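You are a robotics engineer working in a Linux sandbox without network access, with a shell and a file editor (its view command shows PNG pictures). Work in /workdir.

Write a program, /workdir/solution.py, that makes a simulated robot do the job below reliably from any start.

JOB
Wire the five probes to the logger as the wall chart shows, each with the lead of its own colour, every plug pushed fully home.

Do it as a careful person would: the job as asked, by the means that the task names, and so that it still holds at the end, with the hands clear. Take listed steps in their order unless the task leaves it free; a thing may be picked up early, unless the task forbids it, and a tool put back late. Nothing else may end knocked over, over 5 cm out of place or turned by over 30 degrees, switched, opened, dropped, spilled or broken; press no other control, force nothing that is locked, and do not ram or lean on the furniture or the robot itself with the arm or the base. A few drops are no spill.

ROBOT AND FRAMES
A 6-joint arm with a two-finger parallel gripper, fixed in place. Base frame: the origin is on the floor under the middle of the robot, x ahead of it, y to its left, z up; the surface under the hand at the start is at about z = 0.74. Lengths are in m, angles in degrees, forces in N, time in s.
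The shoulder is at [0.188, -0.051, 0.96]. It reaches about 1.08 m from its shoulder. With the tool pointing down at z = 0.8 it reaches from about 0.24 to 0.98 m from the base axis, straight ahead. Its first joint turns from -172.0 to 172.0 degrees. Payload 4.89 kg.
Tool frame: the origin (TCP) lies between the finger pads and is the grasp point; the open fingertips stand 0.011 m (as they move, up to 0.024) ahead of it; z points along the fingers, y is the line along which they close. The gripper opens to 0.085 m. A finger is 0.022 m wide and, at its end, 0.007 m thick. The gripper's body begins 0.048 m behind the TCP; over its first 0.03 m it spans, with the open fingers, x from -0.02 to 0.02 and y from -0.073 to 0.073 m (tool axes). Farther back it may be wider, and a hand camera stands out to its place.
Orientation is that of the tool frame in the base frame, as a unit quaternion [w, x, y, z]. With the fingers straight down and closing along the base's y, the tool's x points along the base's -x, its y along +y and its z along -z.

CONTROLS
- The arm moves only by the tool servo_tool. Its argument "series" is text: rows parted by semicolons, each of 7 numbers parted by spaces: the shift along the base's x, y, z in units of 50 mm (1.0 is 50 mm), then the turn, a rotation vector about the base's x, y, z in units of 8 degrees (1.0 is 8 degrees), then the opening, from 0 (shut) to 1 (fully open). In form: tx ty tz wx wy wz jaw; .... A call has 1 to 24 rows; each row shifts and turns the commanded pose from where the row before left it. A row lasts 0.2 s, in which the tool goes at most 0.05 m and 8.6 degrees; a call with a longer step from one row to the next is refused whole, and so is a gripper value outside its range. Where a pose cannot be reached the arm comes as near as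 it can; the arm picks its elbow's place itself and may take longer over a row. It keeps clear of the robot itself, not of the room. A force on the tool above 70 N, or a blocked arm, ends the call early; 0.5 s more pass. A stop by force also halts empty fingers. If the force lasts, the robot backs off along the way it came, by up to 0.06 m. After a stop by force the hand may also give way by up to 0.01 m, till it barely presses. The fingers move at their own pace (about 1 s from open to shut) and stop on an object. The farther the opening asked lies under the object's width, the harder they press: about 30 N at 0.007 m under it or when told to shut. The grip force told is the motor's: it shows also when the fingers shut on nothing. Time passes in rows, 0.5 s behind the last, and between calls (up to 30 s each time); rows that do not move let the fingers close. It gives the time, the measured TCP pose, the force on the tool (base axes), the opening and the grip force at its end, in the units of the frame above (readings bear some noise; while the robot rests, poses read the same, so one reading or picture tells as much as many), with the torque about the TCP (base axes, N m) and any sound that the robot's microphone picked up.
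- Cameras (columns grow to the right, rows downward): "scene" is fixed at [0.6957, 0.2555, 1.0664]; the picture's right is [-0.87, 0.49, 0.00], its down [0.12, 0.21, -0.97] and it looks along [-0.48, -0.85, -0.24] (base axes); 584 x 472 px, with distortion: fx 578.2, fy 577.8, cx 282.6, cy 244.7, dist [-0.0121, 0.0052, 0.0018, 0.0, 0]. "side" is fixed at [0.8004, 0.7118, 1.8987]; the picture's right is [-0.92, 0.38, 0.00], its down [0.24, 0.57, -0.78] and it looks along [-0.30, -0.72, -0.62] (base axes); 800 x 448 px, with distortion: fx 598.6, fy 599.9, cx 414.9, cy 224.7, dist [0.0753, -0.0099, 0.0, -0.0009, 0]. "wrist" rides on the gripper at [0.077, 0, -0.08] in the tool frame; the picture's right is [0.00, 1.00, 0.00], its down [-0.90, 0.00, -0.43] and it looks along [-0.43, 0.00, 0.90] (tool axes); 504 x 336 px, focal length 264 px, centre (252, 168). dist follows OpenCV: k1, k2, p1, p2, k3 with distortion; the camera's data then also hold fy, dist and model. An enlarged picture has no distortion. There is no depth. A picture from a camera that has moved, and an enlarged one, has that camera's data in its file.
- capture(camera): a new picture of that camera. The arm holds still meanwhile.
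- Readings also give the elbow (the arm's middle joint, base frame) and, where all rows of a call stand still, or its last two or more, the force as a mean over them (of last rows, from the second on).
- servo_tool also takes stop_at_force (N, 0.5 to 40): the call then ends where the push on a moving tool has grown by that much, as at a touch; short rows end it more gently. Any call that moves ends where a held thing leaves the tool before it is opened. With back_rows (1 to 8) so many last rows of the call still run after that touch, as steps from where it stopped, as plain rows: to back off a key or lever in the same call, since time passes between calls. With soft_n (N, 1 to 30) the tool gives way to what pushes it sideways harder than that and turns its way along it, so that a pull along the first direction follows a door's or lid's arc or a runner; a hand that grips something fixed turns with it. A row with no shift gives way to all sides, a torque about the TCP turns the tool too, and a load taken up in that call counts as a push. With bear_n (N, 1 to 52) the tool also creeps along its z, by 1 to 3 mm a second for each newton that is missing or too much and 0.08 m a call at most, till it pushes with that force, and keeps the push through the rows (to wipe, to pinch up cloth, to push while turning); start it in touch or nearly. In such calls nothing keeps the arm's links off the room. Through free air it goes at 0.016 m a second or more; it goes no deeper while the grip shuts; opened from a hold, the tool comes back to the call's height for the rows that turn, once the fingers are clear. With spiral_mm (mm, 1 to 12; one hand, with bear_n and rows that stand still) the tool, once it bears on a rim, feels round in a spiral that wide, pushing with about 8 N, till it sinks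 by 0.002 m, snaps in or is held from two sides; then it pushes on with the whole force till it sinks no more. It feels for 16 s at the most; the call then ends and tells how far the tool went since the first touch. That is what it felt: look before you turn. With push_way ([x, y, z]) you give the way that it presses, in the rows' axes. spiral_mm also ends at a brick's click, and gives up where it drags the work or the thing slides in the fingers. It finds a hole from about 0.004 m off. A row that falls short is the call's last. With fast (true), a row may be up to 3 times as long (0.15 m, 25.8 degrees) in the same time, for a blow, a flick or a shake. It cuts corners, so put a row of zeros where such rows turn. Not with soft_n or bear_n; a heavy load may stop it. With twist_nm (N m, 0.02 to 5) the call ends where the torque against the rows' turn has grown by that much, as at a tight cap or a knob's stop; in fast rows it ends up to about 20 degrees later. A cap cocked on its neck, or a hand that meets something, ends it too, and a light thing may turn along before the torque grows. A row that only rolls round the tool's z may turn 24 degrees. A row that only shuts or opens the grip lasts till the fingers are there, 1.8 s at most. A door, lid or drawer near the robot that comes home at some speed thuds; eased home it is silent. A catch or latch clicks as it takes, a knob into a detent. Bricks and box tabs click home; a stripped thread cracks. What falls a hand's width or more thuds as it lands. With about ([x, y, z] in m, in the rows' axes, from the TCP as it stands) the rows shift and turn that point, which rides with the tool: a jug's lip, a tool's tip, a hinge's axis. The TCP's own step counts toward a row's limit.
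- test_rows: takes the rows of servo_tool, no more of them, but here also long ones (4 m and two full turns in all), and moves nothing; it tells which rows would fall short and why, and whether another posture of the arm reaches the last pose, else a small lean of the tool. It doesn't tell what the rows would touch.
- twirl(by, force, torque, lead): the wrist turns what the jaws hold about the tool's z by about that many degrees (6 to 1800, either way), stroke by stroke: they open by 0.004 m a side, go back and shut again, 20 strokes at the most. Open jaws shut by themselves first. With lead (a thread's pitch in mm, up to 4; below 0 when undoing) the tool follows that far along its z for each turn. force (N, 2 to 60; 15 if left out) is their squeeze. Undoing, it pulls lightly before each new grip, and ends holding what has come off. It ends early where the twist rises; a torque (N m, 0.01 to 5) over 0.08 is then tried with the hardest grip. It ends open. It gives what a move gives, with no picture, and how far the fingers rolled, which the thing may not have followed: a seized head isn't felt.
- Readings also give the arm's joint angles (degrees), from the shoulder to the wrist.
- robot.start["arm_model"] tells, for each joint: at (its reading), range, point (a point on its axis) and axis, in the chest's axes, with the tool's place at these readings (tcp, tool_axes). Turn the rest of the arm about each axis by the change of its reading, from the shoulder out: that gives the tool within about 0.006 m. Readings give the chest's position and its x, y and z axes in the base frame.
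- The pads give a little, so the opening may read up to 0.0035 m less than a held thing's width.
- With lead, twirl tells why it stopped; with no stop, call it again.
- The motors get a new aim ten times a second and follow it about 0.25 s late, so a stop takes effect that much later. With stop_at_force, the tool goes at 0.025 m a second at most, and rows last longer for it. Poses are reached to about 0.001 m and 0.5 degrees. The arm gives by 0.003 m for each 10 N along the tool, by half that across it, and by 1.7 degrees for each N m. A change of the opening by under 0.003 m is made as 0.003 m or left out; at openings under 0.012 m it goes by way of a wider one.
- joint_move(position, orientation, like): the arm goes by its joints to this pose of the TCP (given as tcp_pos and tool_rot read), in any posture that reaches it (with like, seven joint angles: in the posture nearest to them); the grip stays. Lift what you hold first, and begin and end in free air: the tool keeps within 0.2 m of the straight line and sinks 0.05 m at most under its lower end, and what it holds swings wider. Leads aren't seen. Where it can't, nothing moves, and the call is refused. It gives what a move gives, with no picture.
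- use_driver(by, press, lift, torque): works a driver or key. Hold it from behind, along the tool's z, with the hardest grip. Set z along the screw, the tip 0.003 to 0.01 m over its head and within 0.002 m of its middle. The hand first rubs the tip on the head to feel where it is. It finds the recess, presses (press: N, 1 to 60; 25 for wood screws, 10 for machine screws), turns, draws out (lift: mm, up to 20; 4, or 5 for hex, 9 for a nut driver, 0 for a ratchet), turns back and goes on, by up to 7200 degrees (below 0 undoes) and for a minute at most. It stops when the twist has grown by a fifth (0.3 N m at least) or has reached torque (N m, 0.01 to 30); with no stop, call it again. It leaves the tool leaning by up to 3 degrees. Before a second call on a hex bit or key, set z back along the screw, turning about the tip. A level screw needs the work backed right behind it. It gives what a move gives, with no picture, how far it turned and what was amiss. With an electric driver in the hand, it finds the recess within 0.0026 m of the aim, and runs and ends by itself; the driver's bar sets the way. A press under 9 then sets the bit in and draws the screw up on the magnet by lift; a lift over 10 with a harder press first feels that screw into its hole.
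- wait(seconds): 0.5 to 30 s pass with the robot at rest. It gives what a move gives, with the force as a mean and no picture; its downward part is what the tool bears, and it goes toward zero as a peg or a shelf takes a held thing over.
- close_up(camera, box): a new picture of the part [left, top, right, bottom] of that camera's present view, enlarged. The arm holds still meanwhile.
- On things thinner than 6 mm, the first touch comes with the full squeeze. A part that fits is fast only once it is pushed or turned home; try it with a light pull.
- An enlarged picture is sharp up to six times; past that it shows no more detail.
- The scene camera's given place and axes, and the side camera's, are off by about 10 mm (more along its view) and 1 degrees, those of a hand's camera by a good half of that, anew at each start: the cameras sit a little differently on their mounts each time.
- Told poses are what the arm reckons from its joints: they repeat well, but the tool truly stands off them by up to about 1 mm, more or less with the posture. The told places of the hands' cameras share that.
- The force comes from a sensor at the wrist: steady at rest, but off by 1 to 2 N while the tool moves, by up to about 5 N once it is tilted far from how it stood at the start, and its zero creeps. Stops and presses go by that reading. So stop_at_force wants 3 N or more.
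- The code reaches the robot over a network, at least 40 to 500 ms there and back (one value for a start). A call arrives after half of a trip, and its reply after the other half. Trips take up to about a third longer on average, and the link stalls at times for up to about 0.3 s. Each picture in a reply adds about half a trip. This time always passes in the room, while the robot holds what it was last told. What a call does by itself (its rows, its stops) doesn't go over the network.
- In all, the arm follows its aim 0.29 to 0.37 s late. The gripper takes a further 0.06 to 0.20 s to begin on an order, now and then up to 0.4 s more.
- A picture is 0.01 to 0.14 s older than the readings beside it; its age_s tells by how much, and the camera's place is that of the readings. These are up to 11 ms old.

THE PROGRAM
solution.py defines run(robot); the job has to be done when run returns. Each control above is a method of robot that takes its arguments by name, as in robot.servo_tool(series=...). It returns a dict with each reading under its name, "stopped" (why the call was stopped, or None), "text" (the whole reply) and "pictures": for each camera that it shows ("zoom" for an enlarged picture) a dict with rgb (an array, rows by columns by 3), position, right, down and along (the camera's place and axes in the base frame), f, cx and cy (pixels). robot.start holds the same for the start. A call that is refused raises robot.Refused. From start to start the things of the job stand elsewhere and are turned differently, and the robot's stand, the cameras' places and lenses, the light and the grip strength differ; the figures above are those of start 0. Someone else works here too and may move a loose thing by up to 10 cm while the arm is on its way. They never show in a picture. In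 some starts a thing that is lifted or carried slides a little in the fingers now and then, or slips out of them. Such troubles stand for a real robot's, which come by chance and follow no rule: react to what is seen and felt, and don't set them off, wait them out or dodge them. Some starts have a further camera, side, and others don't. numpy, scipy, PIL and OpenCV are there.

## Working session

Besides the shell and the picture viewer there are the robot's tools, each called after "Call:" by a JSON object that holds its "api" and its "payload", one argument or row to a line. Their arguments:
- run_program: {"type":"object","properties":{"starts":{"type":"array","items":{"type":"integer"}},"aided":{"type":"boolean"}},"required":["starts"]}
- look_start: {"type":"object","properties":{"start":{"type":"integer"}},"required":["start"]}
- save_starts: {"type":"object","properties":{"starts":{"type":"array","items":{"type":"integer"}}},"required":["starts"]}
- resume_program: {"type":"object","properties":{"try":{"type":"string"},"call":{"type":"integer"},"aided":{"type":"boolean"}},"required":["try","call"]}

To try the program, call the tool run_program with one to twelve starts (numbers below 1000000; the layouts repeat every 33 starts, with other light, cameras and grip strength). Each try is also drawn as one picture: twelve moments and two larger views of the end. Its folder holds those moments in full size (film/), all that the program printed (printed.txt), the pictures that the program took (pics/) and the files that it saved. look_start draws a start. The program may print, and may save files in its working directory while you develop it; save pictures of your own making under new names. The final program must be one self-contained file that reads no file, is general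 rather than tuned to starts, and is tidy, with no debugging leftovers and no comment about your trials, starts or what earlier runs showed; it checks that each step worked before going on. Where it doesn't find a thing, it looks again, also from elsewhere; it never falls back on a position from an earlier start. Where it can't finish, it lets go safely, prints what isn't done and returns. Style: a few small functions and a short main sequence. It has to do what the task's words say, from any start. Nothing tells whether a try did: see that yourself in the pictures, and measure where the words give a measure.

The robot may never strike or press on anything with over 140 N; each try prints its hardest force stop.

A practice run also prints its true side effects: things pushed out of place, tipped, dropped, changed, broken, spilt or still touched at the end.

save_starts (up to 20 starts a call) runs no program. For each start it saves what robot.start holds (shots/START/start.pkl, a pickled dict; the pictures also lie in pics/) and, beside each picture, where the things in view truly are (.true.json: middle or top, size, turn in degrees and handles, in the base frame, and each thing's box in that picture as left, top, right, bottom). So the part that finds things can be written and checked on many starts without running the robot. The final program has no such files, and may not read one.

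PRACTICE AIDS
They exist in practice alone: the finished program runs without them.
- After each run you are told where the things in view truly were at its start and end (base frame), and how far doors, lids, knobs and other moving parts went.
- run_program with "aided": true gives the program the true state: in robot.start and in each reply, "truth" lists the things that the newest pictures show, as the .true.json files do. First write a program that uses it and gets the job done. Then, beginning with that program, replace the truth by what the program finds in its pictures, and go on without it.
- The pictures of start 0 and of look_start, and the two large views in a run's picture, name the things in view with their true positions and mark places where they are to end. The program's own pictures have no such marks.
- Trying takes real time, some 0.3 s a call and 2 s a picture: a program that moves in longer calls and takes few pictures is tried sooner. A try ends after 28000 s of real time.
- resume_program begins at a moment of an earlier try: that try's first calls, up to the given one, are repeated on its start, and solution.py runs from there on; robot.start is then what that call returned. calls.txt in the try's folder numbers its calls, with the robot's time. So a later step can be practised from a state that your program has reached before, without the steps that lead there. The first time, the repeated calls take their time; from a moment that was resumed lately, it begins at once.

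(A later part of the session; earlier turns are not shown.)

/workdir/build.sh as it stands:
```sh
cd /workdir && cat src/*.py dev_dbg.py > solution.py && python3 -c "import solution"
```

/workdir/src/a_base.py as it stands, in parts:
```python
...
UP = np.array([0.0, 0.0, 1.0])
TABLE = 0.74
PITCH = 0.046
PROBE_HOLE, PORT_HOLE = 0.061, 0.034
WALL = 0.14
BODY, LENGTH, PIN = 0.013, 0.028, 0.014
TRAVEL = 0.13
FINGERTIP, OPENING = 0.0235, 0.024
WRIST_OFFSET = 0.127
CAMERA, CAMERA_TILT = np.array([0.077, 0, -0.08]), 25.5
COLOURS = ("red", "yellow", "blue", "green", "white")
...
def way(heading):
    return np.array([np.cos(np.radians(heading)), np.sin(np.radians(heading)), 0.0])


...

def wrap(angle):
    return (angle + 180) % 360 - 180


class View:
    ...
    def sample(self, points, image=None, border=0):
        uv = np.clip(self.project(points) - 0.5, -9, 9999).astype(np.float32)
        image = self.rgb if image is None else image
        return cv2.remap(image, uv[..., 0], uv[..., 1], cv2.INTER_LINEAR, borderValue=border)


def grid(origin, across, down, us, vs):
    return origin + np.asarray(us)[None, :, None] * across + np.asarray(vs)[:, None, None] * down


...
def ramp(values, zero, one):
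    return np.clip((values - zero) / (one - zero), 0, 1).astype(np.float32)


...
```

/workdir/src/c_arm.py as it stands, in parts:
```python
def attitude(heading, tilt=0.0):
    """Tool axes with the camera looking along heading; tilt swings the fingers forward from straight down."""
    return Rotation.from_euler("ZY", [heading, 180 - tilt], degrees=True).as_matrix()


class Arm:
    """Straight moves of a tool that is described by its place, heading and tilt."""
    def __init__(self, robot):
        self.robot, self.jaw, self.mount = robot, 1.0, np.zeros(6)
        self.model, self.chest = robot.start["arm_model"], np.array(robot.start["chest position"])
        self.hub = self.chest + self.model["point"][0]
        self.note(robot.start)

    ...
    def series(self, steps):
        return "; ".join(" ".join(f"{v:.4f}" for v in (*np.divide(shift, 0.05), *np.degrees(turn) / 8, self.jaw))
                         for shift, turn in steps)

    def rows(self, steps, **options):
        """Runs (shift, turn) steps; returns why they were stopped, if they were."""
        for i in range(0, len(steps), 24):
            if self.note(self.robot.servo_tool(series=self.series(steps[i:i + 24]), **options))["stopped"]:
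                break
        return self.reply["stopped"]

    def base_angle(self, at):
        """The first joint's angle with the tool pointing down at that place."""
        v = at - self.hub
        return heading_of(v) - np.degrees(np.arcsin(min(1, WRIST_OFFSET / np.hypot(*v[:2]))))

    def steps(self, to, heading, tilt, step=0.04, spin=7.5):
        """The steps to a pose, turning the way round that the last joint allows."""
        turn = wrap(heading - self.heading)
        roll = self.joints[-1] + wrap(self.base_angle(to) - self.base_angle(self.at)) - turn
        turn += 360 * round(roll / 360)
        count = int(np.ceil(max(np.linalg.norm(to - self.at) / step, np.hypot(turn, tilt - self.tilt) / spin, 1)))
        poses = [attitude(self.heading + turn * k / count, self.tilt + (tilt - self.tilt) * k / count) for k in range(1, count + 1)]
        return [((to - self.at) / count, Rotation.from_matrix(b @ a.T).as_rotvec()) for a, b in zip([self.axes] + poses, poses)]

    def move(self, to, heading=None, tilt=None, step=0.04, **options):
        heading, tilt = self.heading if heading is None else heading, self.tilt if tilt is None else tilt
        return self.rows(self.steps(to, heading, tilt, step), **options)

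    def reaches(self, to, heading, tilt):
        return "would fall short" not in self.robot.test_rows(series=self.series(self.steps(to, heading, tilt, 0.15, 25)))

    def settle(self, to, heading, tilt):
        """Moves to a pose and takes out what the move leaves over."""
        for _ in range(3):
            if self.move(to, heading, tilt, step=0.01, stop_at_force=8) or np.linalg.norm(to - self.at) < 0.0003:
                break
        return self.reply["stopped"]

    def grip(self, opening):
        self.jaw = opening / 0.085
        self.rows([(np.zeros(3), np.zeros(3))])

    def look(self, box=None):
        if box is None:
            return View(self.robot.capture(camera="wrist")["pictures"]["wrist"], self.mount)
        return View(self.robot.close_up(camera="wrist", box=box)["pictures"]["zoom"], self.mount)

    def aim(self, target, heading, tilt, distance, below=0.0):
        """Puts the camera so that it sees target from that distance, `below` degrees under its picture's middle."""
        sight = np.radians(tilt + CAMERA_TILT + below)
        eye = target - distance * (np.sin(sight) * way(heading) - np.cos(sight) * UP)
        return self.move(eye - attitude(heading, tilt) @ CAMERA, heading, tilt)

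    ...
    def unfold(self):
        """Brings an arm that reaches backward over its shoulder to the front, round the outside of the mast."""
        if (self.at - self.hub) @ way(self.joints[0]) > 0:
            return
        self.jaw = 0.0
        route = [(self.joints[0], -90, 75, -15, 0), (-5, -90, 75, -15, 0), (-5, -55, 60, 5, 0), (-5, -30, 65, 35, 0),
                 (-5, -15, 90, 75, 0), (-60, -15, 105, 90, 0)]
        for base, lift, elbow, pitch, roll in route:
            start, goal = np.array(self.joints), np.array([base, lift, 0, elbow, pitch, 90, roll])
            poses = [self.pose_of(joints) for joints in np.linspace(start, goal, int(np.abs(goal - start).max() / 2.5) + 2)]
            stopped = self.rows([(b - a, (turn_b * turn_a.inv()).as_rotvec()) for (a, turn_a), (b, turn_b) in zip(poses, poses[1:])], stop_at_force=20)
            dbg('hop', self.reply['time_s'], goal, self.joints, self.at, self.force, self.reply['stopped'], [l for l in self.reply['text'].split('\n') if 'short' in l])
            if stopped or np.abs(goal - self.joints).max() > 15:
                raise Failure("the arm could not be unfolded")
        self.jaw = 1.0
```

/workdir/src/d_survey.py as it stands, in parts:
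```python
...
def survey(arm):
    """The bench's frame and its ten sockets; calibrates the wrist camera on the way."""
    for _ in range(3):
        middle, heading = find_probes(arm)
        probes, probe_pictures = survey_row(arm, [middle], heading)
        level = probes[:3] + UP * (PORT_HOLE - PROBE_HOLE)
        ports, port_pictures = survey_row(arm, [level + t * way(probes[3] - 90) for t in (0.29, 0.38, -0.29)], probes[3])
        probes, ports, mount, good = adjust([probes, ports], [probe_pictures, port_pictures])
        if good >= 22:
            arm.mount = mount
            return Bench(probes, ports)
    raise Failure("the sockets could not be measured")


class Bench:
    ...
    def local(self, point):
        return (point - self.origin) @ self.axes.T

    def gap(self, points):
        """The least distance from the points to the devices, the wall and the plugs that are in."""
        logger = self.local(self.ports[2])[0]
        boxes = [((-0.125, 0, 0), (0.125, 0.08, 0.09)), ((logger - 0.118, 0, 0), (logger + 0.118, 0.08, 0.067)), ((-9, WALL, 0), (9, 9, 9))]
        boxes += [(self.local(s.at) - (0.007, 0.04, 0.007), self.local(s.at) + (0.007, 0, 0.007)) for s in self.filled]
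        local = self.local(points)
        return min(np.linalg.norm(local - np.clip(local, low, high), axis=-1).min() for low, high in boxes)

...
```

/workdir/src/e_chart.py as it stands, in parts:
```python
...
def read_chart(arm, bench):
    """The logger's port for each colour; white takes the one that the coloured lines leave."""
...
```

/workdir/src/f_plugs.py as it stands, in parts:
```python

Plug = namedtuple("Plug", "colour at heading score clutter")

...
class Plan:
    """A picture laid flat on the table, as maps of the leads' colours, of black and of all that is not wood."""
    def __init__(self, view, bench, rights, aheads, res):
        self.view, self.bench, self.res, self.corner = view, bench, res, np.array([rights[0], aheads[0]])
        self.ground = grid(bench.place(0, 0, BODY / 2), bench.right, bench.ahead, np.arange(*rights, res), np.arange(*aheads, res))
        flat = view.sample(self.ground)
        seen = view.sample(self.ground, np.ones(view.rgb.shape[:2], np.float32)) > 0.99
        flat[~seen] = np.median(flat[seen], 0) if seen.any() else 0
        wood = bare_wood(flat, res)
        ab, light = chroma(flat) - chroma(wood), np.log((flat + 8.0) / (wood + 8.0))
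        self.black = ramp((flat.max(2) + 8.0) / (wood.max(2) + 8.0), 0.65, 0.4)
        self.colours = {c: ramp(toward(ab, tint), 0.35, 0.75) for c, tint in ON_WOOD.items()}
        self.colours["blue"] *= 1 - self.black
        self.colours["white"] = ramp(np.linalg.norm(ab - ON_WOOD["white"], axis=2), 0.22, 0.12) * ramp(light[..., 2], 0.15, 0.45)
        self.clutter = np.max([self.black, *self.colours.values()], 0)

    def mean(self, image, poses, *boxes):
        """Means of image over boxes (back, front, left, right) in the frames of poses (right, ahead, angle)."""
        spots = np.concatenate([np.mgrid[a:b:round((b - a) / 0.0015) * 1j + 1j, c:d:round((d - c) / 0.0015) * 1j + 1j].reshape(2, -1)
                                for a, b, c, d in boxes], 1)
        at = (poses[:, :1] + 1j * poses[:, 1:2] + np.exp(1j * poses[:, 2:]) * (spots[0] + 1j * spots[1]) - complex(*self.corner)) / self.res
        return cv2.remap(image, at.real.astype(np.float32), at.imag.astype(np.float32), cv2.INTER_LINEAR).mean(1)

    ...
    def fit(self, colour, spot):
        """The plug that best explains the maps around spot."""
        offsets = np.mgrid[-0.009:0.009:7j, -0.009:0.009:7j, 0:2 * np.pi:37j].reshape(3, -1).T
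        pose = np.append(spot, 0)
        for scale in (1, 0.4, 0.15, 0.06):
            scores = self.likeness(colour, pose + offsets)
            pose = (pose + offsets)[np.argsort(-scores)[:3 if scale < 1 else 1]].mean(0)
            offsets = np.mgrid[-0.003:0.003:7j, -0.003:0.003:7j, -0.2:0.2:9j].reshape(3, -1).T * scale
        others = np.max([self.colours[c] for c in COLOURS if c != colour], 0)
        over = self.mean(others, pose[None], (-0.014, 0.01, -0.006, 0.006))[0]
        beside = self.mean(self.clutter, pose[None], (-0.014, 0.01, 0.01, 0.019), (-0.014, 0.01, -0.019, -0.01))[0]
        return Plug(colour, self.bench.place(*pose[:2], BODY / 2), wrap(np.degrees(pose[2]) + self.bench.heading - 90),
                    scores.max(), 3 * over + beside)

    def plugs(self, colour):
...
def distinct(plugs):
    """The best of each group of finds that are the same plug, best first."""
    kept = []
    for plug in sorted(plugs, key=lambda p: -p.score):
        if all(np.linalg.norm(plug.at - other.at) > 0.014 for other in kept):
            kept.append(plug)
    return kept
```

```bash
cd /workdir && python3 - <<'E'
import re
s=open('src/c_arm.py').read()
s=s.replace('''    def steps(self, to, heading, tilt, step=0.04, spin=7.5):
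        """The steps to a pose, turning the way round that the last joint allows."""
        turn = wrap(heading - self.heading)
        roll = self.joints[-1] + wrap(self.base_angle(to) - self.base_angle(self.at)) - turn
        turn += 360 * round(roll / 360)
''','''    def unwound(self, at, heading, limit=180):
        """A heading as the last joint counts it at that place, kept within the joint's limit."""
        return self.base_angle(at) - np.clip(wrap(self.base_angle(at) - heading), -limit, limit)

    def steps(self, to, heading, tilt, step=0.04, spin=7.5):
        """The steps to a pose, turning the way round that the last joint allows."""
        turn = 0 if heading is None else wrap(heading - self.heading)
        roll = self.joints[-1] + wrap(self.base_angle(to) - self.base_angle(self.at)) - turn
        turn += roll - np.clip(roll, -174, 174) if heading is None else 360 * round(roll / 360)
''')
s=s.replace('''        heading, tilt = self.heading if heading is None else heading, self.tilt if tilt is None else tilt
        return self.rows(self.steps(to, heading, tilt, step), **options)
''','''        """Moves to a pose and tells whether it got there."""
        stopped = self.rows(self.steps(to, heading, self.tilt if tilt is None else tilt, step), **options)
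        if stopped or np.linalg.norm(to - self.at) > 0.005:
            dbg('   !move', round(self.reply['time_s']), stopped and stopped[:70], self.at - to, self.force)
        return not stopped and np.linalg.norm(to - self.at) < 0.005

    def creep(self, to, heading=None, tilt=None, step=0.02, force=8):
        """A slow move that ends at a touch."""
        return self.move(to, heading, tilt, step, stop_at_force=force)

    def rise(self):
        if self.at[2] < TABLE + TRAVEL - 0.005:
            self.move(level(self.at, TRAVEL))
''')
s=s.replace('''            if self.move(to, heading, tilt, step=0.01, stop_at_force=8) or np.linalg.norm(to - self.at) < 0.0003:
                break
        return self.reply["stopped"]
''','''            if not self.creep(to, heading, tilt, 0.005) or np.linalg.norm(to - self.at) < 0.0004:
                break
        return np.linalg.norm(to - self.at) < 0.003
''')
s=s.replace('''        self.jaw = opening / 0.085
        self.rows([(np.zeros(3), np.zeros(3))])
''','''        self.opening = opening
        self.rows([STILL])
''')
s=s.replace('self.robot, self.jaw, self.mount = robot, 1.0, np.zeros(6)','self.robot, self.opening, self.mount = robot, WIDE, np.zeros(6)')
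s=s.replace('8, self.jaw))','8, self.opening / WIDE))').replace('self.jaw = 0.0','self.opening = 0.0').replace('self.jaw = 1.0','self.opening = WIDE')
s=re.sub(r"            dbg\('hop'.*\n","",s)
open('src/c_arm.py','w').write(s)
s=open('src/a_base.py').read()
s=s.replace('FINGERTIP, OPENING = 0.0235, 0.024','FINGERTIP, OPENING, WIDE = 0.0235, 0.024, 0.085\nSTILL = (np.zeros(3), np.zeros(3))')
s=s.replace('WALL = 0.14','WALL, FRONT, LEFT, RIGHT = 0.14, -0.31, -0.33, 0.6')
s=s.replace('''def wrap(angle):''','''def level(point, height):
    return np.append(point[:2], TABLE + height)


def wrap(angle):''')
open('src/a_base.py','w').write(s)
s=open('src/d_survey.py').read()
s=s.replace('level = probes[:3]','beside = probes[:3]').replace('[level + t *','[beside + t *')
s=re.sub(r" *dbg\('(probes|row|adjust)'.*\n","",s)
open('src/d_survey.py','w').write(s)
s=open('src/e_chart.py').read()
s=re.sub(r" *dbg\('digit'.*\n","",s)
open('src/e_chart.py','w').write(s)
s=open('src/f_plugs.py').read()
s=s.replace('"colour at heading score clutter"','"colour at heading score covered"')
s=s.replace('''        others = np.max([self.colours[c] for c in COLOURS if c != colour], 0)
        over = self.mean(others, pose[None], (-0.014, 0.01, -0.006, 0.006))[0]
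        beside = self.mean(self.clutter, pose[None], (-0.014, 0.01, 0.01, 0.019), (-0.014, 0.01, -0.019, -0.01))[0]
        return Plug(colour, self.bench.place(*pose[:2], BODY / 2), wrap(np.degrees(pose[2]) + self.bench.heading - 90),
                    scores.max(), 3 * over + beside)
''','''        covered = min(self.mean(self.cables, pose[None], (-0.018, 0.02, side - 0.002, side + 0.002))[0] for side in (-0.012, 0.012))
        return Plug(colour, self.bench.place(*pose[:2], BODY / 2), wrap(np.degrees(pose[2]) + self.bench.heading - 90), scores.max(), covered)
''')
s=s.replace('''        self.clutter = np.max([self.black, *self.colours.values()], 0)
''','''        self.cables = np.max(list(self.colours.values()), 0)
''')
open('src/f_plugs.py','w').write(s)
E
cat > src/g_handle.py <<'E'


Socket = namedtuple("Socket", "colour name at")
Grasp = namedtuple("Grasp", "at heading tilt opening width")
SIDE_GRIPS, END_GRIPS = [(0, 0), (0, 10), (0, 20), (0, 30)], [(-90, 25), (90, 25)]


def grasp_of(arm, plug, turn, tilt):
    """A grasp of the plug's body by its sides or, turned, by its ends."""
    heading = arm.unwound(plug.at, plug.heading + turn, 172)
    fingers = attitude(heading, tilt)[:, 2]
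    if turn:
        return Grasp(plug.at - (FINGERTIP + 0.0045) * fingers, heading, tilt, 0.04, LENGTH)
    tips = plug.at + (tilt / 7000 - 0.002) * way(heading) + (0.008 * np.sin(np.radians(tilt)) - 0.002) * UP
    return Grasp(tips - FINGERTIP * fingers, heading, tilt, OPENING, BODY)


def has_room(bench, grasp, back=0.0):
    """Whether the hand and its camera can come down to a grasp, or to a place that far behind it."""
    outline = [(0, 0.011, 0.007), (0.018, 0.011, 0.01), (0.035, 0.011, 0.014), (0.043, 0.02, 0.028), (0.055, 0.02, 0.036),
               (0.07, 0.02, 0.043), (0.08, 0.02, 0.049), (0.09, 0.02, 0.054)]
    hand = [(x * wide, y * (span + grasp.opening / 2), FINGERTIP - up)
            for up, wide, span in outline for x in (-1, 0, 1) for y in np.linspace(-1, 1, 9)]
    hand += list(CAMERA + list(itertools.product((-0.018, 0.018), repeat=3)))
    hand = grasp.at - back * way(grasp.heading) + hand @ attitude(grasp.heading, grasp.tilt).T
    return all(bench.gap(hand + up * UP) > 0.004 for up in (0, 0.02, 0.04, 0.06))


def possible(arm, bench, grasp):
    return has_room(bench, grasp) and all(arm.reaches(at, grasp.heading, grasp.tilt) for at in (grasp.at, level(grasp.at, TRAVEL)))


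def hover(arm, bench, grasp, point):
    """Goes above a grasp and gives the plan of the table round point."""
    arm.rise()
    arm.opening = grasp.opening
    arm.move(level(grasp.at, TRAVEL), grasp.heading, grasp.tilt)
    right, ahead, _ = bench.local(point)
    return Plan(arm.look(), bench, (right - 0.09, right + 0.09), (ahead - 0.09, ahead + 0.09), 0.0005)


def take(arm, grasp, sweep=False):
    """Comes down and grips; with sweep the fingers first push a crossing cable off toward the pin."""
    along = way(grasp.heading) * sweep
    start = grasp.at - 0.028 * along
    arm.move(level(start, max(arm.at[2] - TABLE, 0.1)), grasp.heading, grasp.tilt)
    if all(arm.creep(to) for to in [start + 0.012 * UP] + [start, grasp.at + 0.006 * along] * sweep):
        arm.settle(grasp.at, grasp.heading, grasp.tilt)
    if np.linalg.norm(arm.at - grasp.at) < 0.003:
        arm.grip(0)
        dbg('  grip', round(arm.reply['time_s']), 'sweep' * sweep, arm.width, arm.force)
        if abs(arm.width - grasp.width) < 0.0015:
            return True
    let_go(arm, grasp.opening)
    return False


def let_go(arm, opening):
    arm.grip(opening)
    arm.creep(arm.at + 0.02 * UP, force=15)
    arm.rise()


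def pick(arm, bench, plug, grips, sweep):
    """Takes a plug off the table; gives the plug as last seen and the grasp, or None."""
    grip = next((g for g in grips if possible(arm, bench, grasp_of(arm, plug, *g))), None)
    dbg('  style', grip)
    if not grip:
        return None
    seen = hover(arm, bench, grasp_of(arm, plug, *grip), plug.at).plugs(plug.colour)
    dbg('  closer', [show(bench, p) for p in seen])
    plug = next((p for p in seen if np.linalg.norm(p.at - plug.at) < 0.02 and abs(wrap(p.heading - plug.heading)) < 30), None)
    if not plug:
        return None
    grasp = grasp_of(arm, plug, *grip)
    sweep = bool((sweep or plug.covered > 0.03) and grasp.width == BODY and has_room(bench, grasp, 0.028) and has_room(bench, grasp, -0.006))
    if not has_room(bench, grasp) or not take(arm, grasp, sweep):
        return None
    tip = arm.axes.T @ (plug.at + (LENGTH / 2 + PIN) * way(arm.heading) - arm.at) * [1, 0, 1]
    if sweep:
        arm.creep(arm.at + 0.002 * UP - 0.02 * way(arm.heading))
    return grasp, tip


def set_down(arm, bench, plans, plug, grasp):
    """Lays the held plug on the nearest bare part of the table where there is room to take it again."""
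    here, angle = bench.local(arm.at + plug.at - grasp.at)[:2], np.radians(arm.heading + plug.heading - grasp.heading - bench.heading + 90)
    spots = []
    for plan in plans:
        poses = np.mgrid[plan.corner[0] + 0.07:plan.corner[0] + 0.38:0.015, -0.22:-0.11:0.015, angle:angle:1j].reshape(3, -1).T
        litter = plan.mean(plan.cables, poses, (-0.035, 0.035, -0.028, 0.028), (-0.08, 0.03, -0.008, 0.008))
        spots += [(np.linalg.norm(pose[:2] - here) + 3 * share, *pose[:2]) for pose, share in zip(poses, litter) if -0.22 < pose[0] < 0.45]
    offset = Rotation.from_euler("z", arm.heading - grasp.heading, degrees=True).apply(grasp.at - plug.at)
    places = [bench.place(right, ahead, BODY / 2 + 0.001) + offset for _, right, ahead in sorted(spots)[:40:2]]
    place = next((at for at in places if arm.reaches(at, None, grasp.tilt)), places[0])
    dbg('  set down', bench.local(place - offset))
    if arm.creep(arm.at + (place - arm.at) * [0.25, 0.25, 0] + max(0, place[2] + 0.03 - arm.at[2]) * UP, force=6):
        arm.creep(place + 0.03 * UP, tilt=grasp.tilt, force=6)
    arm.creep(np.append(arm.at[:2], place[2]), step=0.005, force=6)
    let_go(arm, grasp.opening)


def carry(arm, bench, grasp, before):
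    """Brings the held plug round the devices to a place before its socket; False if it snags or slips out."""
    above = level(before - 0.035 * bench.ahead, 0.11)
    right, ahead, _ = bench.local(0.75 * arm.at + 0.25 * above)
    clear = bench.place(right, np.clip(ahead, -0.15, -0.09), 0.11)
    for to, heading in ((arm.at + 0.03 * UP, None), (clear, None), (above, bench.heading), (before, bench.heading)):
        if not arm.creep(to, heading, grasp.tilt, force=6) or abs(arm.width - BODY) > 0.0015:
            return False
    return True


def push_home(arm, bench, left):
    """Pushes the held plug on, harder the second time, until it snaps in."""
    goal = arm.at + left * bench.ahead
    for force in (30, 40):
        arm.creep(arm.at + ((goal - arm.at) @ bench.ahead + 0.0006 * force) * bench.ahead, step=0.0015, force=force)
        snapped = "snap" in arm.reply.get("heard", "")
        dbg('  push', snapped, bench.axes @ (arm.at - goal) * 1000, bench.axes @ arm.force, round(arm.tilt, 1))
        for _ in range(4):
            if arm.force @ bench.ahead < -6:
                arm.move(arm.at - 0.003 * bench.ahead)
        if snapped:
            break


def insert(arm, bench, grasp, tip, socket):
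    """Carries the held plug to its socket, feels for the hole and pushes; False if the pin did not go in."""
    mouth = socket.at - attitude(bench.heading, grasp.tilt) @ tip
    dev_look(arm, 'held')
    if not carry(arm, bench, grasp, mouth - 0.008 * bench.ahead):
        return False
    dev_look(arm, 'before')
    arm.settle(mouth - 0.004 * bench.ahead, bench.heading, grasp.tilt)
    t = arm.reply['time_s']
    arm.rows([STILL] * 3, bear_n=12, spiral_mm=6, push_way=bench.ahead.tolist())
    depth = (arm.at + arm.axes @ tip - socket.at) @ bench.ahead
    dbg('  spiral', round(arm.reply['time_s'] - t, 1), bench.axes @ (arm.at + arm.axes @ tip - socket.at) * 1000, (arm.reply['stopped'] or '')[17:60], arm.reply.get('heard'))
    if depth < 0.005 or abs(arm.width - BODY) > 0.0015:
        arm.creep(arm.at - 0.025 * bench.ahead, step=0.005, force=20)
        return False
    push_home(arm, bench, PIN - depth)
    let_go(arm, OPENING)
    return True


def stands_out(view, bench, socket, res=0.0002):
    """How far a socket's plug stands out from home, by where its black boot begins; None if none is seen."""
    outs = np.arange(-0.009, 0.02, res)
    strip = view.sample(grid(socket.at + 0.004 * UP - LENGTH * bench.ahead, bench.right, -bench.ahead, (-0.001, 0, 0.001), outs))
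    light = np.log(strip.max(2).mean(1) + 8)
    drop = np.convolve(light, np.repeat((-0.04, 0.04), 25), "valid")
    dbg('  out', socket.name, round(outs[25 + drop.argmax()] * 1000, 1), round(drop.max(), 2))
    return outs[25 + drop.argmax()] if drop.max() > 0.4 else None


def inspect(arm, bench):
    """The filled sockets whose plugs are not seen fully home, with how far they stand out."""
    doubtful = {}
    for row in (bench.probes, bench.ports):
        arm.rise()
        arm.opening = WIDE
        arm.aim(row[2] - LENGTH * bench.ahead, bench.heading, -15, 0.24)
        view = arm.look([126, 84, 378, 252])
        for socket in bench.filled:
            if np.linalg.norm(socket.at - row[2]) < 2.5 * PITCH:
                out = stands_out(view, bench, socket)
                if out is None or abs(out) > 0.0015:
                    doubtful[socket.name] = out or 0.0
    return doubtful


def reseat(arm, bench, socket, out):
    """Takes hold of a plug in its socket and pushes it again; False if there is none."""
    plug = Plug(socket.colour, socket.at - (LENGTH / 2 + max(out, 0)) * bench.ahead, bench.heading, 1, 0)
    grasp = grasp_of(arm, plug, 0, 0)
    arm.opening = OPENING
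    arm.move(level(grasp.at, TRAVEL), bench.heading, 0)
    if not take(arm, grasp):
        return False
    push_home(arm, bench, out)
    let_go(arm, OPENING)
    return True
E
rm src/g_work.py; cat > src/h_work.py <<'E'


def scan(arm, bench, colours, shift):
    """Plans of the whole table and the loose plugs of these colours; shift picks other viewpoints."""
    arm.rise()
    arm.opening = WIDE
    aside, ahead = ((0, -0.125), (-0.07, -0.07), (0.05, -0.17))[shift % 3]
    stops, plans = [-0.17 + aside, 0.13 + aside, 0.43 + aside], []
    for across in stops if bench.local(arm.at)[0] < stops[1] else stops[::-1]:
        arm.move(bench.place(across, ahead, 0.3), bench.heading, -12)
        plans.append(Plan(arm.look(), bench, (across - 0.22, across + 0.22), (FRONT - 0.03, WALL - 0.02), 0.001))
    found = {c: distinct([plug for plan in plans for plug in plan.plugs(c) if c != "white" or margin(bench, plug) > 0.01]) for c in set(colours)}
    return plans, [plug for colour in found for plug in found[colour][:colours.count(colour)]]


def margin(bench, plug):
    """How far a plug lies from the edges of the free part of the table."""
    right, ahead, _ = bench.local(plug.at)
    return min(ahead - FRONT, right - LEFT, RIGHT - right)


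def socket_for(arm, plug, twin, sockets):
    """The socket, of the lead's probe and port, with which the lead ends up without a loop."""
    if twin is None:
        return min(sockets, key=lambda s: np.linalg.norm(s.at - plug.at))
    side = np.sign((twin.at - plug.at) @ (way(plug.heading - 90) + way(twin.heading - 90)))
    winding = 180 * side + wrap(twin.heading - plug.heading) + arm.unwound(plug.at, plug.heading) - arm.unwound(twin.at, twin.heading)
    return sockets[0] if winding > 0 else sockets[-1]


def cover(bench, sockets, plugs):
    """How many of these plugs the lead between two sockets would come to lie on."""
    a, b = (s.at - 0.04 * bench.ahead for s in sockets)
    bight = (a + b) / 2 - np.sqrt(max(0.22 ** 2 - np.sum((a - b) ** 2) / 4, 0)) * bench.ahead
    course = np.concatenate([np.linspace(a, bight, 20), np.linspace(bight, b, 20)])
    return sum(ramp(np.linalg.norm((course - p.at)[:, :2], axis=1).min(), 0.08, 0.03) for p in plugs)


def choose(arm, bench, plugs, empty, failures):
    """The plug to take next and its socket; no socket for one that must first be moved to where there is room."""
    options = []
    for plug in plugs:
        sockets = [s for s in empty if s.colour == plug.colour]
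        twin = next((p for p in plugs if p.colour == plug.colour and p is not plug), None)
        socket, cost = socket_for(arm, plug, twin, sockets), 1.5 * failures[plug.colour] + 4 * (plug.score < 0.5)
        if not has_room(bench, grasp_of(arm, plug, 0, 0)):
            socket, cost = None, cost - 2
        elif len(sockets) == 2:
            cost += 1 + 0.5 * cover(bench, sockets, [p for p in plugs if p.colour != plug.colour]) + abs(bench.local(plug.at)[0] - 0.1)
            if twin:
                cost += max(0, np.linalg.norm(twin.at - socket.at) - 0.35) + 3 * max(0, 0.1 - min(margin(bench, twin), bench.gap(twin.at) - 0.02))
                cost -= 3 * max(0, 0.1 - min(margin(bench, plug), bench.gap(plug.at) - 0.02))
        options.append((cost, plug, socket))
    return min(options, key=lambda option: option[0])[1:]


def wire_one(arm, bench, empty, failures):
    """Looks the table over and plugs in, or at least frees, one plug."""
    plans, plugs = scan(arm, bench, [s.colour for s in empty], sum(failures.values()))
    dbg('SCAN', round(arm.reply['time_s']), [show(bench, p) for p in plugs])
    if not plugs:
        failures[empty[0].colour] += 1
        return
    plug, socket = choose(arm, bench, plugs, empty, failures)
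    dbg('PICK', show(bench, plug), '->', socket and socket.name)
    tries = failures[plug.colour]
    held = pick(arm, bench, plug, END_GRIPS + SIDE_GRIPS if tries % 3 == 2 else SIDE_GRIPS + END_GRIPS, tries % 3 == 1)
    failures[plug.colour] += 1
    if not held:
        return
    grasp, tip = held
    if socket and grasp.width == BODY and insert(arm, bench, grasp, tip, socket):
        bench.filled.append(socket)
        failures[plug.colour] = 0
    elif arm.width > BODY / 2:
        set_down(arm, bench, plans, plug, grasp)
        failures[plug.colour] -= not socket
    else:
        let_go(arm, OPENING)


def wire_all(arm, bench, sockets):
    """Fills the sockets and checks them; gives the names of those that are not right."""
    failures, pushed = dict.fromkeys(COLOURS, 0), []
    for _ in range(26):
        empty = [s for s in sockets if s.name not in [f.name for f in bench.filled]]
        if empty:
            wire_one(arm, bench, empty, failures)
            continue
        doubtful = inspect(arm, bench)
        again = [s for s in sockets if s.name in doubtful and pushed.count(s.name) < 2]
        if not again:
            return list(doubtful)
        for socket in again:
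            pushed.append(socket.name)
            if not reseat(arm, bench, socket, doubtful[socket.name]):
                bench.filled = [s for s in bench.filled if s is not socket]
    return [s.name for s in empty] + list(inspect(arm, bench))


def run(robot):
    arm = Arm(robot)
    arm.unfold()
    bench = survey(arm)
    dev_bench(arm, bench)
    ports = read_chart(arm, bench)
    sockets = [Socket(c, f"the {c} probe", at) for c, at in zip(COLOURS, bench.probes)]
    sockets += [Socket(c, f"port {n}", bench.ports[n - 1]) for c, n in ports.items()]
    undone = wire_all(arm, bench, sockets)
    print("Not done: " + ", ".join(undone) if undone else "All ten plugs are home.")
E
cat > dev_dbg.py <<'E'


np.set_printoptions(precision=4, suppress=True, linewidth=220, legacy='1.25')
DEV = {}
def dbg(*a):
    with open('dbg.txt', 'a') as f:
        print(*a, file=f)
def show(bench, p):
    t, n, _ = bench.local(p.at)
    return f"{p.colour[0]}({t:.3f} {n:.3f} {wrap(p.heading - bench.heading):.0f} s{p.score:.2f}" + (f" c{p.covered:.2f})" if p.covered > 0.005 else ")")
def dev_bench(arm, bench):
    import pickle
    DEV['bench'] = bench
    pickle.dump(dict(probes=bench.probes, ports=bench.ports, mount=arm.mount), open('bench.pkl', 'wb'))
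def dev_look(arm, tag):
    if 'truth' not in arm.robot.start:
        return
    r = arm.robot.close_up(camera='wrist', box=[189, 168, 315, 294])
    ps = [t for t in r['truth'] if 'plug' in t['name']]
    if ps:
        t = min(ps, key=lambda t: np.linalg.norm(t['centre'] - arm.at - arm.axes @ [0, 0, 0.02]))
        dbg('  hand', tag, (arm.axes.T @ (t['centre'] - arm.at) * 1000).round(1), t.get('tilt'), round(arm.tilt))
E
sh build.sh && python3 -c "import numpy; print(numpy.__version__)"
```

```text
2.3.5
```

Call:
{"api": "run_program", "payload": {
  "starts": [7,0,21,5],
  "aided": true
}}

```text
start 7: the program ran to its end; ended at 720 s after 429 calls; force stops 0; side effects: none; picture: runs/024_start7/film.png
truly, at the start (base frame, m): red lead middle [0.425, -0.426, 0.743]; red plug middle [0.495, -0.578, 0.746], turned -80.0 degrees; red plug middle [0.443, -0.548, 0.746], turned -69.0 degrees; yellow lead middle [0.311, -0.432, 0.743]; yellow plug middle [0.32, -0.265, 0.746], turned 61.0 degrees; yellow plug middle [0.352, -0.316, 0.746], turned 100.0 degrees; blue lead middle [0.545, 0.013, 0.743]; blue plug middle [0.383, -0.024, 0.746], turned -173.0 degrees; blue plug middle [0.423, 0.021, 0.746], turned 160.0 degrees; green lead middle [0.553, -0.651, 0.743]; green plug middle [0.403, -0.713, 0.746], turned -145.0 degrees; green plug middle [0.427, -0.657, 0.746], turned -175.0 degrees; white lead middle [0.543, -0.23, 0.743]; white plug middle [0.531, -0.064, 0.746], turned 105.0 degrees; white plug middle [0.569, -0.11, 0.746], turned 70.0 degrees
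truly, at the end (base frame, m): red lead middle [0.497, -0.225, 0.772]; red plug middle [0.583, -0.054, 0.801], turned -85.0 degrees; red plug middle [0.582, -0.388, 0.774], turned -82.0 degrees; yellow lead middle [0.528, -0.293, 0.768]; yellow plug middle [0.582, -0.099, 0.801], turned 60.0 degrees; yellow plug middle [0.583, -0.481, 0.774], turned 90.0 degrees; blue lead middle [0.463, -0.213, 0.758]; blue plug middle [0.583, -0.145, 0.801], turned -81.0 degrees; blue plug middle [0.582, -0.343, 0.774], turned 89.0 degrees; green lead middle [0.498, -0.363, 0.768]; green plug middle [0.583, -0.191, 0.801], turned -141.0 degrees; green plug middle [0.583, -0.527, 0.774], turned -10.0 degrees; white lead middle [0.472, -0.248, 0.765]; white plug middle [0.587, -0.225, 0.766], turned -150.0 degrees; white plug middle [0.581, -0.237, 0.801], turned -47.0 degrees
Not done: port 3, the white probe

start 0: the program ran to its end; ended at 751 s after 461 calls; force stops 0; side effects: none; picture: runs/024_start0/film.png
truly, at the start (base frame, m): red lead middle [0.206, -0.447, 0.744]; red plug middle [0.167, -0.609, 0.746], turned 84.0 degrees; red plug middle [0.145, -0.553, 0.747], turned 70.0 degrees; yellow lead middle [0.154, -0.464, 0.751]; yellow plug middle [0.205, -0.329, 0.746], turned -56.0 degrees; yellow plug middle [0.231, -0.384, 0.746], turned -39.0 degrees; blue lead middle [0.545, -0.254, 0.743]; blue plug middle [0.378, -0.243, 0.746], turned 171.0 degrees; blue plug middle [0.429, -0.211, 0.746], turned 143.0 degrees; green lead middle [0.065, -0.732, 0.743]; green plug middle [-0.032, -0.601, 0.746], turned 139.0 degrees; green plug middle [0.027, -0.611, 0.746], turned 109.0 degrees; white lead middle [0.286, -0.439, 0.744];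 white plug middle [0.422, -0.348, 0.746], turned 87.0 degrees; white plug middle [0.407, -0.4, 0.746], turned 99.0 degrees; clipboard middle [-0.141, -0.877, 0.749], turned -131.0 degrees
truly, at the end (base frame, m): red lead middle [0.314, -0.405, 0.776]; red plug middle [0.242, -0.579, 0.774], turned 72.0 degrees; red plug middle [0.48, -0.344, 0.801], turned -138.0 degrees; yellow lead middle [0.306, -0.383, 0.765]; yellow plug middle [0.448, -0.376, 0.801], turned -81.0 degrees; yellow plug middle [0.264, -0.541, 0.749], turned 48.0 degrees; blue lead middle [0.317, -0.375, 0.767]; blue plug middle [0.416, -0.409, 0.801], turned -45.0 degrees; blue plug middle [0.276, -0.548, 0.774], turned -68.0 degrees; green lead middle [0.237, -0.566, 0.786]; green plug middle [0.383, -0.441, 0.801], turned -132.0 degrees; green plug middle [0.146, -0.679, 0.774], turned -137.0 degrees; white lead middle [0.274, -0.417, 0.745]; white plug middle [0.376, -0.279, 0.747], turned -136.0 degrees; white plug middle [0.407, -0.4, 0.746], turned 19.0 degrees
Not done: the white probe, port 4, port 3, port 2

start 21: the program ran to its end; ended at 1084 s after 612 calls; force stops 0; side effects: none; picture: runs/024_start21/film.png
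truly, at the start (base frame, m): red lead middle [0.169, -0.51, 0.743]; red plug middle [0.111, -0.666, 0.746], turned -126.0 degrees; red plug middle [0.095, -0.608, 0.746], turned -112.0 degrees; yellow lead middle [0.279, -0.565, 0.79]; yellow plug middle [0.315, -0.425, 0.747], turned -119.0 degrees; yellow plug middle [0.329, -0.483, 0.746], turned 128.0 degrees; blue lead middle [0.471, -0.241, 0.743]; blue plug middle [0.337, -0.14, 0.746], turned 131.0 degrees; blue plug middle [0.395, -0.157, 0.746], turned 94.0 degrees; green lead middle [-0.016, -0.773, 0.743]; green plug middle [-0.13, -0.651, 0.746], turned 128.0 degrees; green plug middle [-0.077, -0.679, 0.746], turned 69.0 degrees; white lead middle [0.309, -0.407, 0.743]; white plug middle [0.354, -0.301, 0.746], turned 110.0 degrees; white plug middle [0.375, -0.357, 0.746], turned -93.0 degrees
truly, at the end (base frame, m): red lead middle [0.287, -0.422, 0.769]; red plug middle [0.243, -0.581, 0.774], turned -54.0 degrees; red plug middle [0.481, -0.344, 0.801], turned -122.0 degrees; yellow lead middle [0.167, -0.568, 0.764]; yellow plug middle [0.21, -0.572, 0.767], turned 118.0 degrees; yellow plug middle [0.178, -0.646, 0.774], turned 45.0 degrees; blue lead middle [0.348, -0.436, 0.778]; blue plug middle [0.416, -0.409, 0.801], turned -24.0 degrees; blue plug middle [0.276, -0.549, 0.774], turned 54.0 degrees; green lead middle [0.22, -0.534, 0.771]; green plug middle [0.382, -0.441, 0.801], turned 46.0 degrees; green plug middle [0.146, -0.678, 0.774], turned 41.0 degrees; white lead middle [0.243, -0.464, 0.754]; white plug middle [0.351, -0.473, 0.8], turned -84.0 degrees; white plug middle [0.21, -0.613, 0.774], turned 109.0 degrees
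Not done: the yellow probe, port 4

start 5: the program ran to its end; ended at 782 s after 408 calls; force stops 0; side effects: none; picture: runs/024_start5/film.png
truly, at the start (base frame, m): red lead middle [0.166, -0.735, 0.743]; red plug middle [0.059, -0.863, 0.746], turned -159.0 degrees; red plug middle [0.064, -0.803, 0.746], turned -132.0 degrees; yellow lead middle [0.009, -0.642, 0.743]; yellow plug middle [0.114, -0.511, 0.746], turned 25.0 degrees; yellow plug middle [0.11, -0.572, 0.746], turned 64.0 degrees; blue lead middle [0.485, -0.417, 0.743]; blue plug middle [0.322, -0.378, 0.746], turned 161.0 degrees; blue plug middle [0.378, -0.356, 0.746], turned 133.0 degrees; green lead middle [0.031, -0.89, 0.743]; green plug middle [-0.047, -0.761, 0.746], turned 160.0 degrees; green plug middle [0.014, -0.763, 0.746], turned 92.0 degrees; white lead middle [0.363, -0.576, 0.743]; white plug middle [0.424, -0.434, 0.746], turned 104.0 degrees; white plug middle [0.454, -0.486, 0.746], turned 51.0 degrees
truly, at the end (base frame, m): red lead middle [0.279, -0.607, 0.769]; red plug middle [0.208, -0.758, 0.774], turned 38.0 degrees; red plug middle [0.445, -0.52, 0.801], turned -139.0 degrees; yellow lead middle [0.235, -0.648, 0.769]; yellow plug middle [0.413, -0.553, 0.801], turned -2.0 degrees; yellow plug middle [0.143, -0.823, 0.774], turned 31.0 degrees; blue lead middle [0.253, -0.593, 0.778]; blue plug middle [0.38, -0.585, 0.801], turned -30.0 degrees; blue plug middle [0.241, -0.725, 0.774], turned 7.0 degrees; green lead middle [0.197, -0.71, 0.767]; green plug middle [0.348, -0.618, 0.801], turned 33.0 degrees; green plug middle [0.11, -0.855, 0.774], turned 43.0 degrees; white lead middle [0.172, -0.625, 0.766]; white plug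 middle [0.175, -0.791, 0.774], turned 106.0 degrees; white plug middle [0.315, -0.651, 0.801], turned -173.0 degrees
All ten plugs are home.
```

```bash
cd /workdir; cat > tmp/show.py <<'E'
import sys,re
d=sys.argv[1]; a=int(sys.argv[2]) if len(sys.argv)>2 else 0; b=int(sys.argv[3]) if len(sys.argv)>3 else 999
cyc=[];
for l in open(d+'/dbg.txt'):
    l=re.sub(r'\s+',' ',l.strip()).replace("'","").replace('[ ','[').replace(' ]',']').replace('stopped in row ','r').replace('the force on the tool changed by as much as was ask','F').replace('it sank and bears again, or is held from t','sank')
    l=re.sub(r'(\d\.\d)\d+(?=[ \]])',lambda m:m.group(0) if abs(float(m.group(0)))<0.1 else m.group(1),l) if l.startswith(('push','spiral')) else l
    if l.startswith('SCAN') or not cyc: cyc.append([])
    cyc[-1].append(l)
for i,c in enumerate(cyc):
    if not a<=i<=b: continue
    ok=any(l.startswith('push True') for l in c) and not any(l.startswith(('out','set','haul')) or 'sweep' in l for l in c) and sum(l.startswith('!move') for l in c)<=1
    if ok and len(sys.argv)<=2:
        print(i,c[0].split('[')[0],*[l[5:] for l in c if l.startswith('PICK')],'OK',*[l[5:] for l in c if l.startswith('hand before')],*[l[:32] for l in c if l.startswith('spiral')])
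    else: print(i,' | '.join(c if len(sys.argv)>2 else [c[0].split('[')[0]]+c[1:]))
E
python3 tmp/show.py runs/024_start7; python3 tmp/show.py runs/024_start5
```

```text
0 SCAN 33  | PICK w(-0.035 -0.024 85 s0.84) -> None | style (-90, 25) | closer [w(-0.081 -0.062 85 s0.78), w(-0.032 -0.022 83 s0.76)] | grip 48 0.0283 [-0.4 0.6 2.6] | set down [-0.035 -0.115 0.0075]
1 SCAN 68  | PICK w(-0.078 -0.062 85 s0.82) -> None | style (-90, 25) | closer [w(-0.033 -0.116 97 s0.93), w(-0.079 -0.061 84 s0.70)] | grip 83 0.0281 [-0.5 0.3 0.1] | set down [-0.095 -0.13 0.0075] | !move 90 r7: Fe [0.0005 -0.0009 0.004] [-0.7 0.6 3.5]
2 SCAN 102  y(0.123 -0.275 81 s0.88) -> the yellow probe OK before [-3.2 -0.2 22.] 90 0 spiral 4.4 [0.7 11.7 -0.4] sank 
3 SCAN 153  y(0.127 -0.265 -157 s0.90) -> port 4 OK before [-4.2 0. 22.3] 90 0 spiral 4.5 [0.9 10.7 -0.2] sank 
4 SCAN 210  | PICK w(-0.054 -0.128 93 s0.85) -> the white probe | style (0, 0) | closer [w(-0.053 -0.129 93 s0.89), w(-0.101 -0.135 101 s0.87)] | grip 224 0.0129 [-0.3 0.4 0.3] | hand held [-2. -0.9 21.4] 89 0 | hand before [-2.8 -0.6 22.] 90 0 | spiral 5.3 [0.5 11.9 -0.4] sank None | !move 248 r9: Fe [-0.0195 -0.0001 0.0002] [-3.5 -0.4 -1.2] | push False [0.1 -1.5 0.2] [0.3 -3.5 -1.2] -3.6 | !move 252 r15: F [-0.0205 -0.0007 -0.0002] [-6.1 0.1 2.6] | push True [0.8 3.4 0.] [-0.1 -6.0 2.6] -4.6
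5 SCAN 265  b(-0.121 -0.210 -172 s0.74) -> the blue probe OK before [-2.4 0.2 21.2] 91 0 spiral 5.3 [0.6 12.4 -0.9] sank 
6 SCAN 317  b(-0.167 -0.169 -164 s0.79) -> port 1 OK before [-2.4 -0.3 20.7] 91 0 spiral 4.7 [0.8 12.2 -0.4] sank 
7 SCAN 378  r(0.400 -0.153 -74 s0.83) -> port 2 OK before [-3. 0.1 21.8] 90 0 spiral 4.1 [0.9 11.2 -0.4] sank 
8 SCAN 426  | PICK r(0.421 -0.103 -70 s0.85) -> the red probe | style (0, 0) | closer [r(0.423 -0.104 -70 s0.95)] | grip 441 0.0131 [-0.1 -0.4 -0.3] | hand held [-2.8 0.5 21.1] 90 0 | hand before [-2.6 0. 21.2] 90 0 | spiral 5.4 [0.8 10.9 -0.9] sank None | !move 478 r9: Fe [-0.0203 0.0002 0.] [-3.4 -2.4 -0.7] | push False [-0.1 -2.3 0.] [2.3 -3.4 -0.7] -3.9 | !move 482 r14: F [-0.0205 0.0001 -0.0008] [-4.7 -2.7 3.] | push True [-0.2 3.4 -0.8] [2.6 -4.7 3.] -5.0
9 SCAN 494  g(0.568 -0.190 -154 s0.90) -> the green probe OK before [-3.1 -0.3 20.9] 90 0 spiral 4.2 [0.6 11.6 -0.6] sank 
10 SCAN 559  g(0.462 -0.174 -107 s0.84) -> port 5 OK before [-3.5 0.4 20.9] 91 0 spiral 4.7 [1.1 11.3 -0.5] sank 
11 SCAN 607 
12 SCAN 615 
13 SCAN 623  | PICK w(0.393 0.001 12 s0.51 c0.06) -> None | style None
14 SCAN 630 
15 SCAN 638 
16 SCAN 646 
17 SCAN 653 
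18 SCAN 660 
19 SCAN 669  | PICK w(0.383 -0.013 -71 s0.40 c0.17) -> None | style None
20 SCAN 676 
21 SCAN 684 
22 SCAN 692 
23 SCAN 700 
24 SCAN 708 
25 SCAN 715  | PICK w(0.384 -0.011 -72 s0.45 c0.13) -> None | style None | out the yellow probe 0.4 1.39 | out the white probe 9.2 0.14 | out the blue probe -0.4 1.09 | out the red probe -0.6 1.11 | out the green probe -0.8 0.85 | out port 4 -0.2 1.41 | out port 1 0.2 1.01 | out port 2 0.4 1.14 | out port 5 -0.6 0.95
0 SCAN 36  | PICK w(-0.119 -0.029 121 s0.84) -> None | style (-90, 25) | closer [w(-0.139 -0.086 121 s0.82 c0.08), w(-0.122 -0.027 118 s0.73)] | grip 53 0.0281 [0.5 0. 1.7] | set down [-0.095 -0.115 0.0075]
1 SCAN 74  | PICK r(0.422 -0.041 -90 s0.83) -> None | style (90, 25) | closer [r(0.374 -0.080 -92 s0.83), r(0.421 -0.038 -87 s0.73)] | grip 88 0.0281 [-0.5 -0.1 1.2] | set down [0.34 -0.115 0.0075]
2 SCAN 109  y(0.140 -0.253 90 s0.86) -> the yellow probe OK before [-2.5 0.1 21.6] 92 0 spiral 5.5 [0.2 11.4 -0.2] sank 
3 SCAN 168  y(0.088 -0.253 -164 s0.91) -> port 4 OK before [-3.2 -0.3 22.1] 90 0 spiral 4.6 [0.4 11.4 0.5] sank N
4 SCAN 230  b(-0.106 -0.199 -154 s0.85) -> the blue probe OK before [-1.5 0.1 21.6] 90 0 spiral 5.5 [0.3 12.0 -0.1] sank 
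5 SCAN 288  | PICK w(-0.140 -0.040 93 s0.80) -> None | style (-90, 25) | closer [w(-0.141 -0.037 89 s0.71)] | grip 305 0.0283 [0.6 -1.3 0.3] | set down [-0.11 -0.16 0.0075] | !move 314 r7: Fe [-0.0001 0.0001 0.0119] [-0.1 -0.3 1.8]
6 SCAN 327  b(-0.162 -0.177 -156 s0.83) -> port 1 OK before [-2.2 -0.1 21.8] 90 0 spiral 4.6 [0.1 11.4 0.6] sank N
7 SCAN 391  | PICK w(0.005 -0.182 -164 s0.75) -> the white probe | style (0, 0) | closer [w(0.007 -0.184 -160 s0.71), w(-0.005 -0.195 -160 s0.69)] | !move 405 r3: Fe [0.0002 -0.0002 0.0089] [-0.3 0.2 2.4]
8 SCAN 420  r(0.349 -0.110 -137 s0.85) -> port 2 OK before [-2.1 -0. 21.4] 90 0 spiral 4.4 [0.2 11.2 -0.0586] sa
9 SCAN 475  r(0.373 -0.081 -92 s0.89) -> the red probe OK before [-2.7 -0.5 21.1] 90 0 spiral 5.3 [0.1 11.0 0.5] sank N
10 SCAN 541  g(0.386 -0.142 -178 s0.89) -> port 5 OK before [-2.7 -0.2 22.3] 90 0 spiral 4.1 [0.3 12.0 0.5] sank N
11 SCAN 596  | PICK g(0.426 -0.188 -175 s0.92) -> the green probe | style (0, 0) | closer [g(0.427 -0.187 -176 s0.95)] | grip 612 0.0129 [0. 0.5 0.7] | hand held [-3.2 -0.3 21.4] 90 0 | hand before [-2.7 -0.4 22.1] 92 0 | spiral 4.6 [0.3 11.8 -0.2] sank None | !move 646 r14: F [-0.0091 0.0093 -0.0003] [-2. 2.6 2.8] | push True [-0.0979 5.0 -0.3] [-0.4 -3.2 2.8] -3.4 | !move 649 r2: Fe [0.0004 0.0005 -0.017] [-1.2 1.4 1.1]
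12 SCAN 660  | PICK w(0.006 -0.183 -165 s0.56 c0.11) -> the white probe | style (0, 0) | closer [w(-0.009 -0.200 -162 s0.84), w(0.007 -0.183 -165 s0.54 c0.10)] | grip 682 sweep 0.0131 [0.9 0.8 1.6] | hand held [-5.1 -0.2 21.8] 89 0 | hand before [-4.6 0.2 21.] 89 0 | spiral 4.6 [0.1 8.9 0.8] sank None | !move 706 r13: F [-0.0119 0.0116 -0.0013] [-0.8 1.8 0.2] | push True [0.2 1.4 -1.3] [-0.7 -1.8 0.2] -2.1
13 SCAN 719  | PICK w(-0.018 -0.216 -178 s0.89) -> port 3 | style (0, 0) | closer [w(-0.016 -0.217 -174 s0.90)] | grip 738 0.0129 [-1.6 1. 0.9] | hand held [-1.5 0.4 21.3] 90 0 | hand before [-0.9 -0.4 22.5] 93 0 | spiral 4.9 [0.2 12.6 -0.3] sank None | !move 771 r12: F [-0.01 0.0102 0.] [0.1 5.1 2.9] | push True [-0.0898 3.7 0.] [-3.6 -3.5 2.9] -3.5 | out the yellow probe 0.0 1.46 | out the blue probe 0.0 1.22 | out the red probe -0.2 1.23 | out the green probe -0.2 0.97 | out the white probe -0.4 1.37 | out port 4 0.2 1.42 | out port 1 0.2 1.09 | out port 2 0.2 1.14 | out port 5 0.2 1.04 | out port 3 0.2 1.4
```

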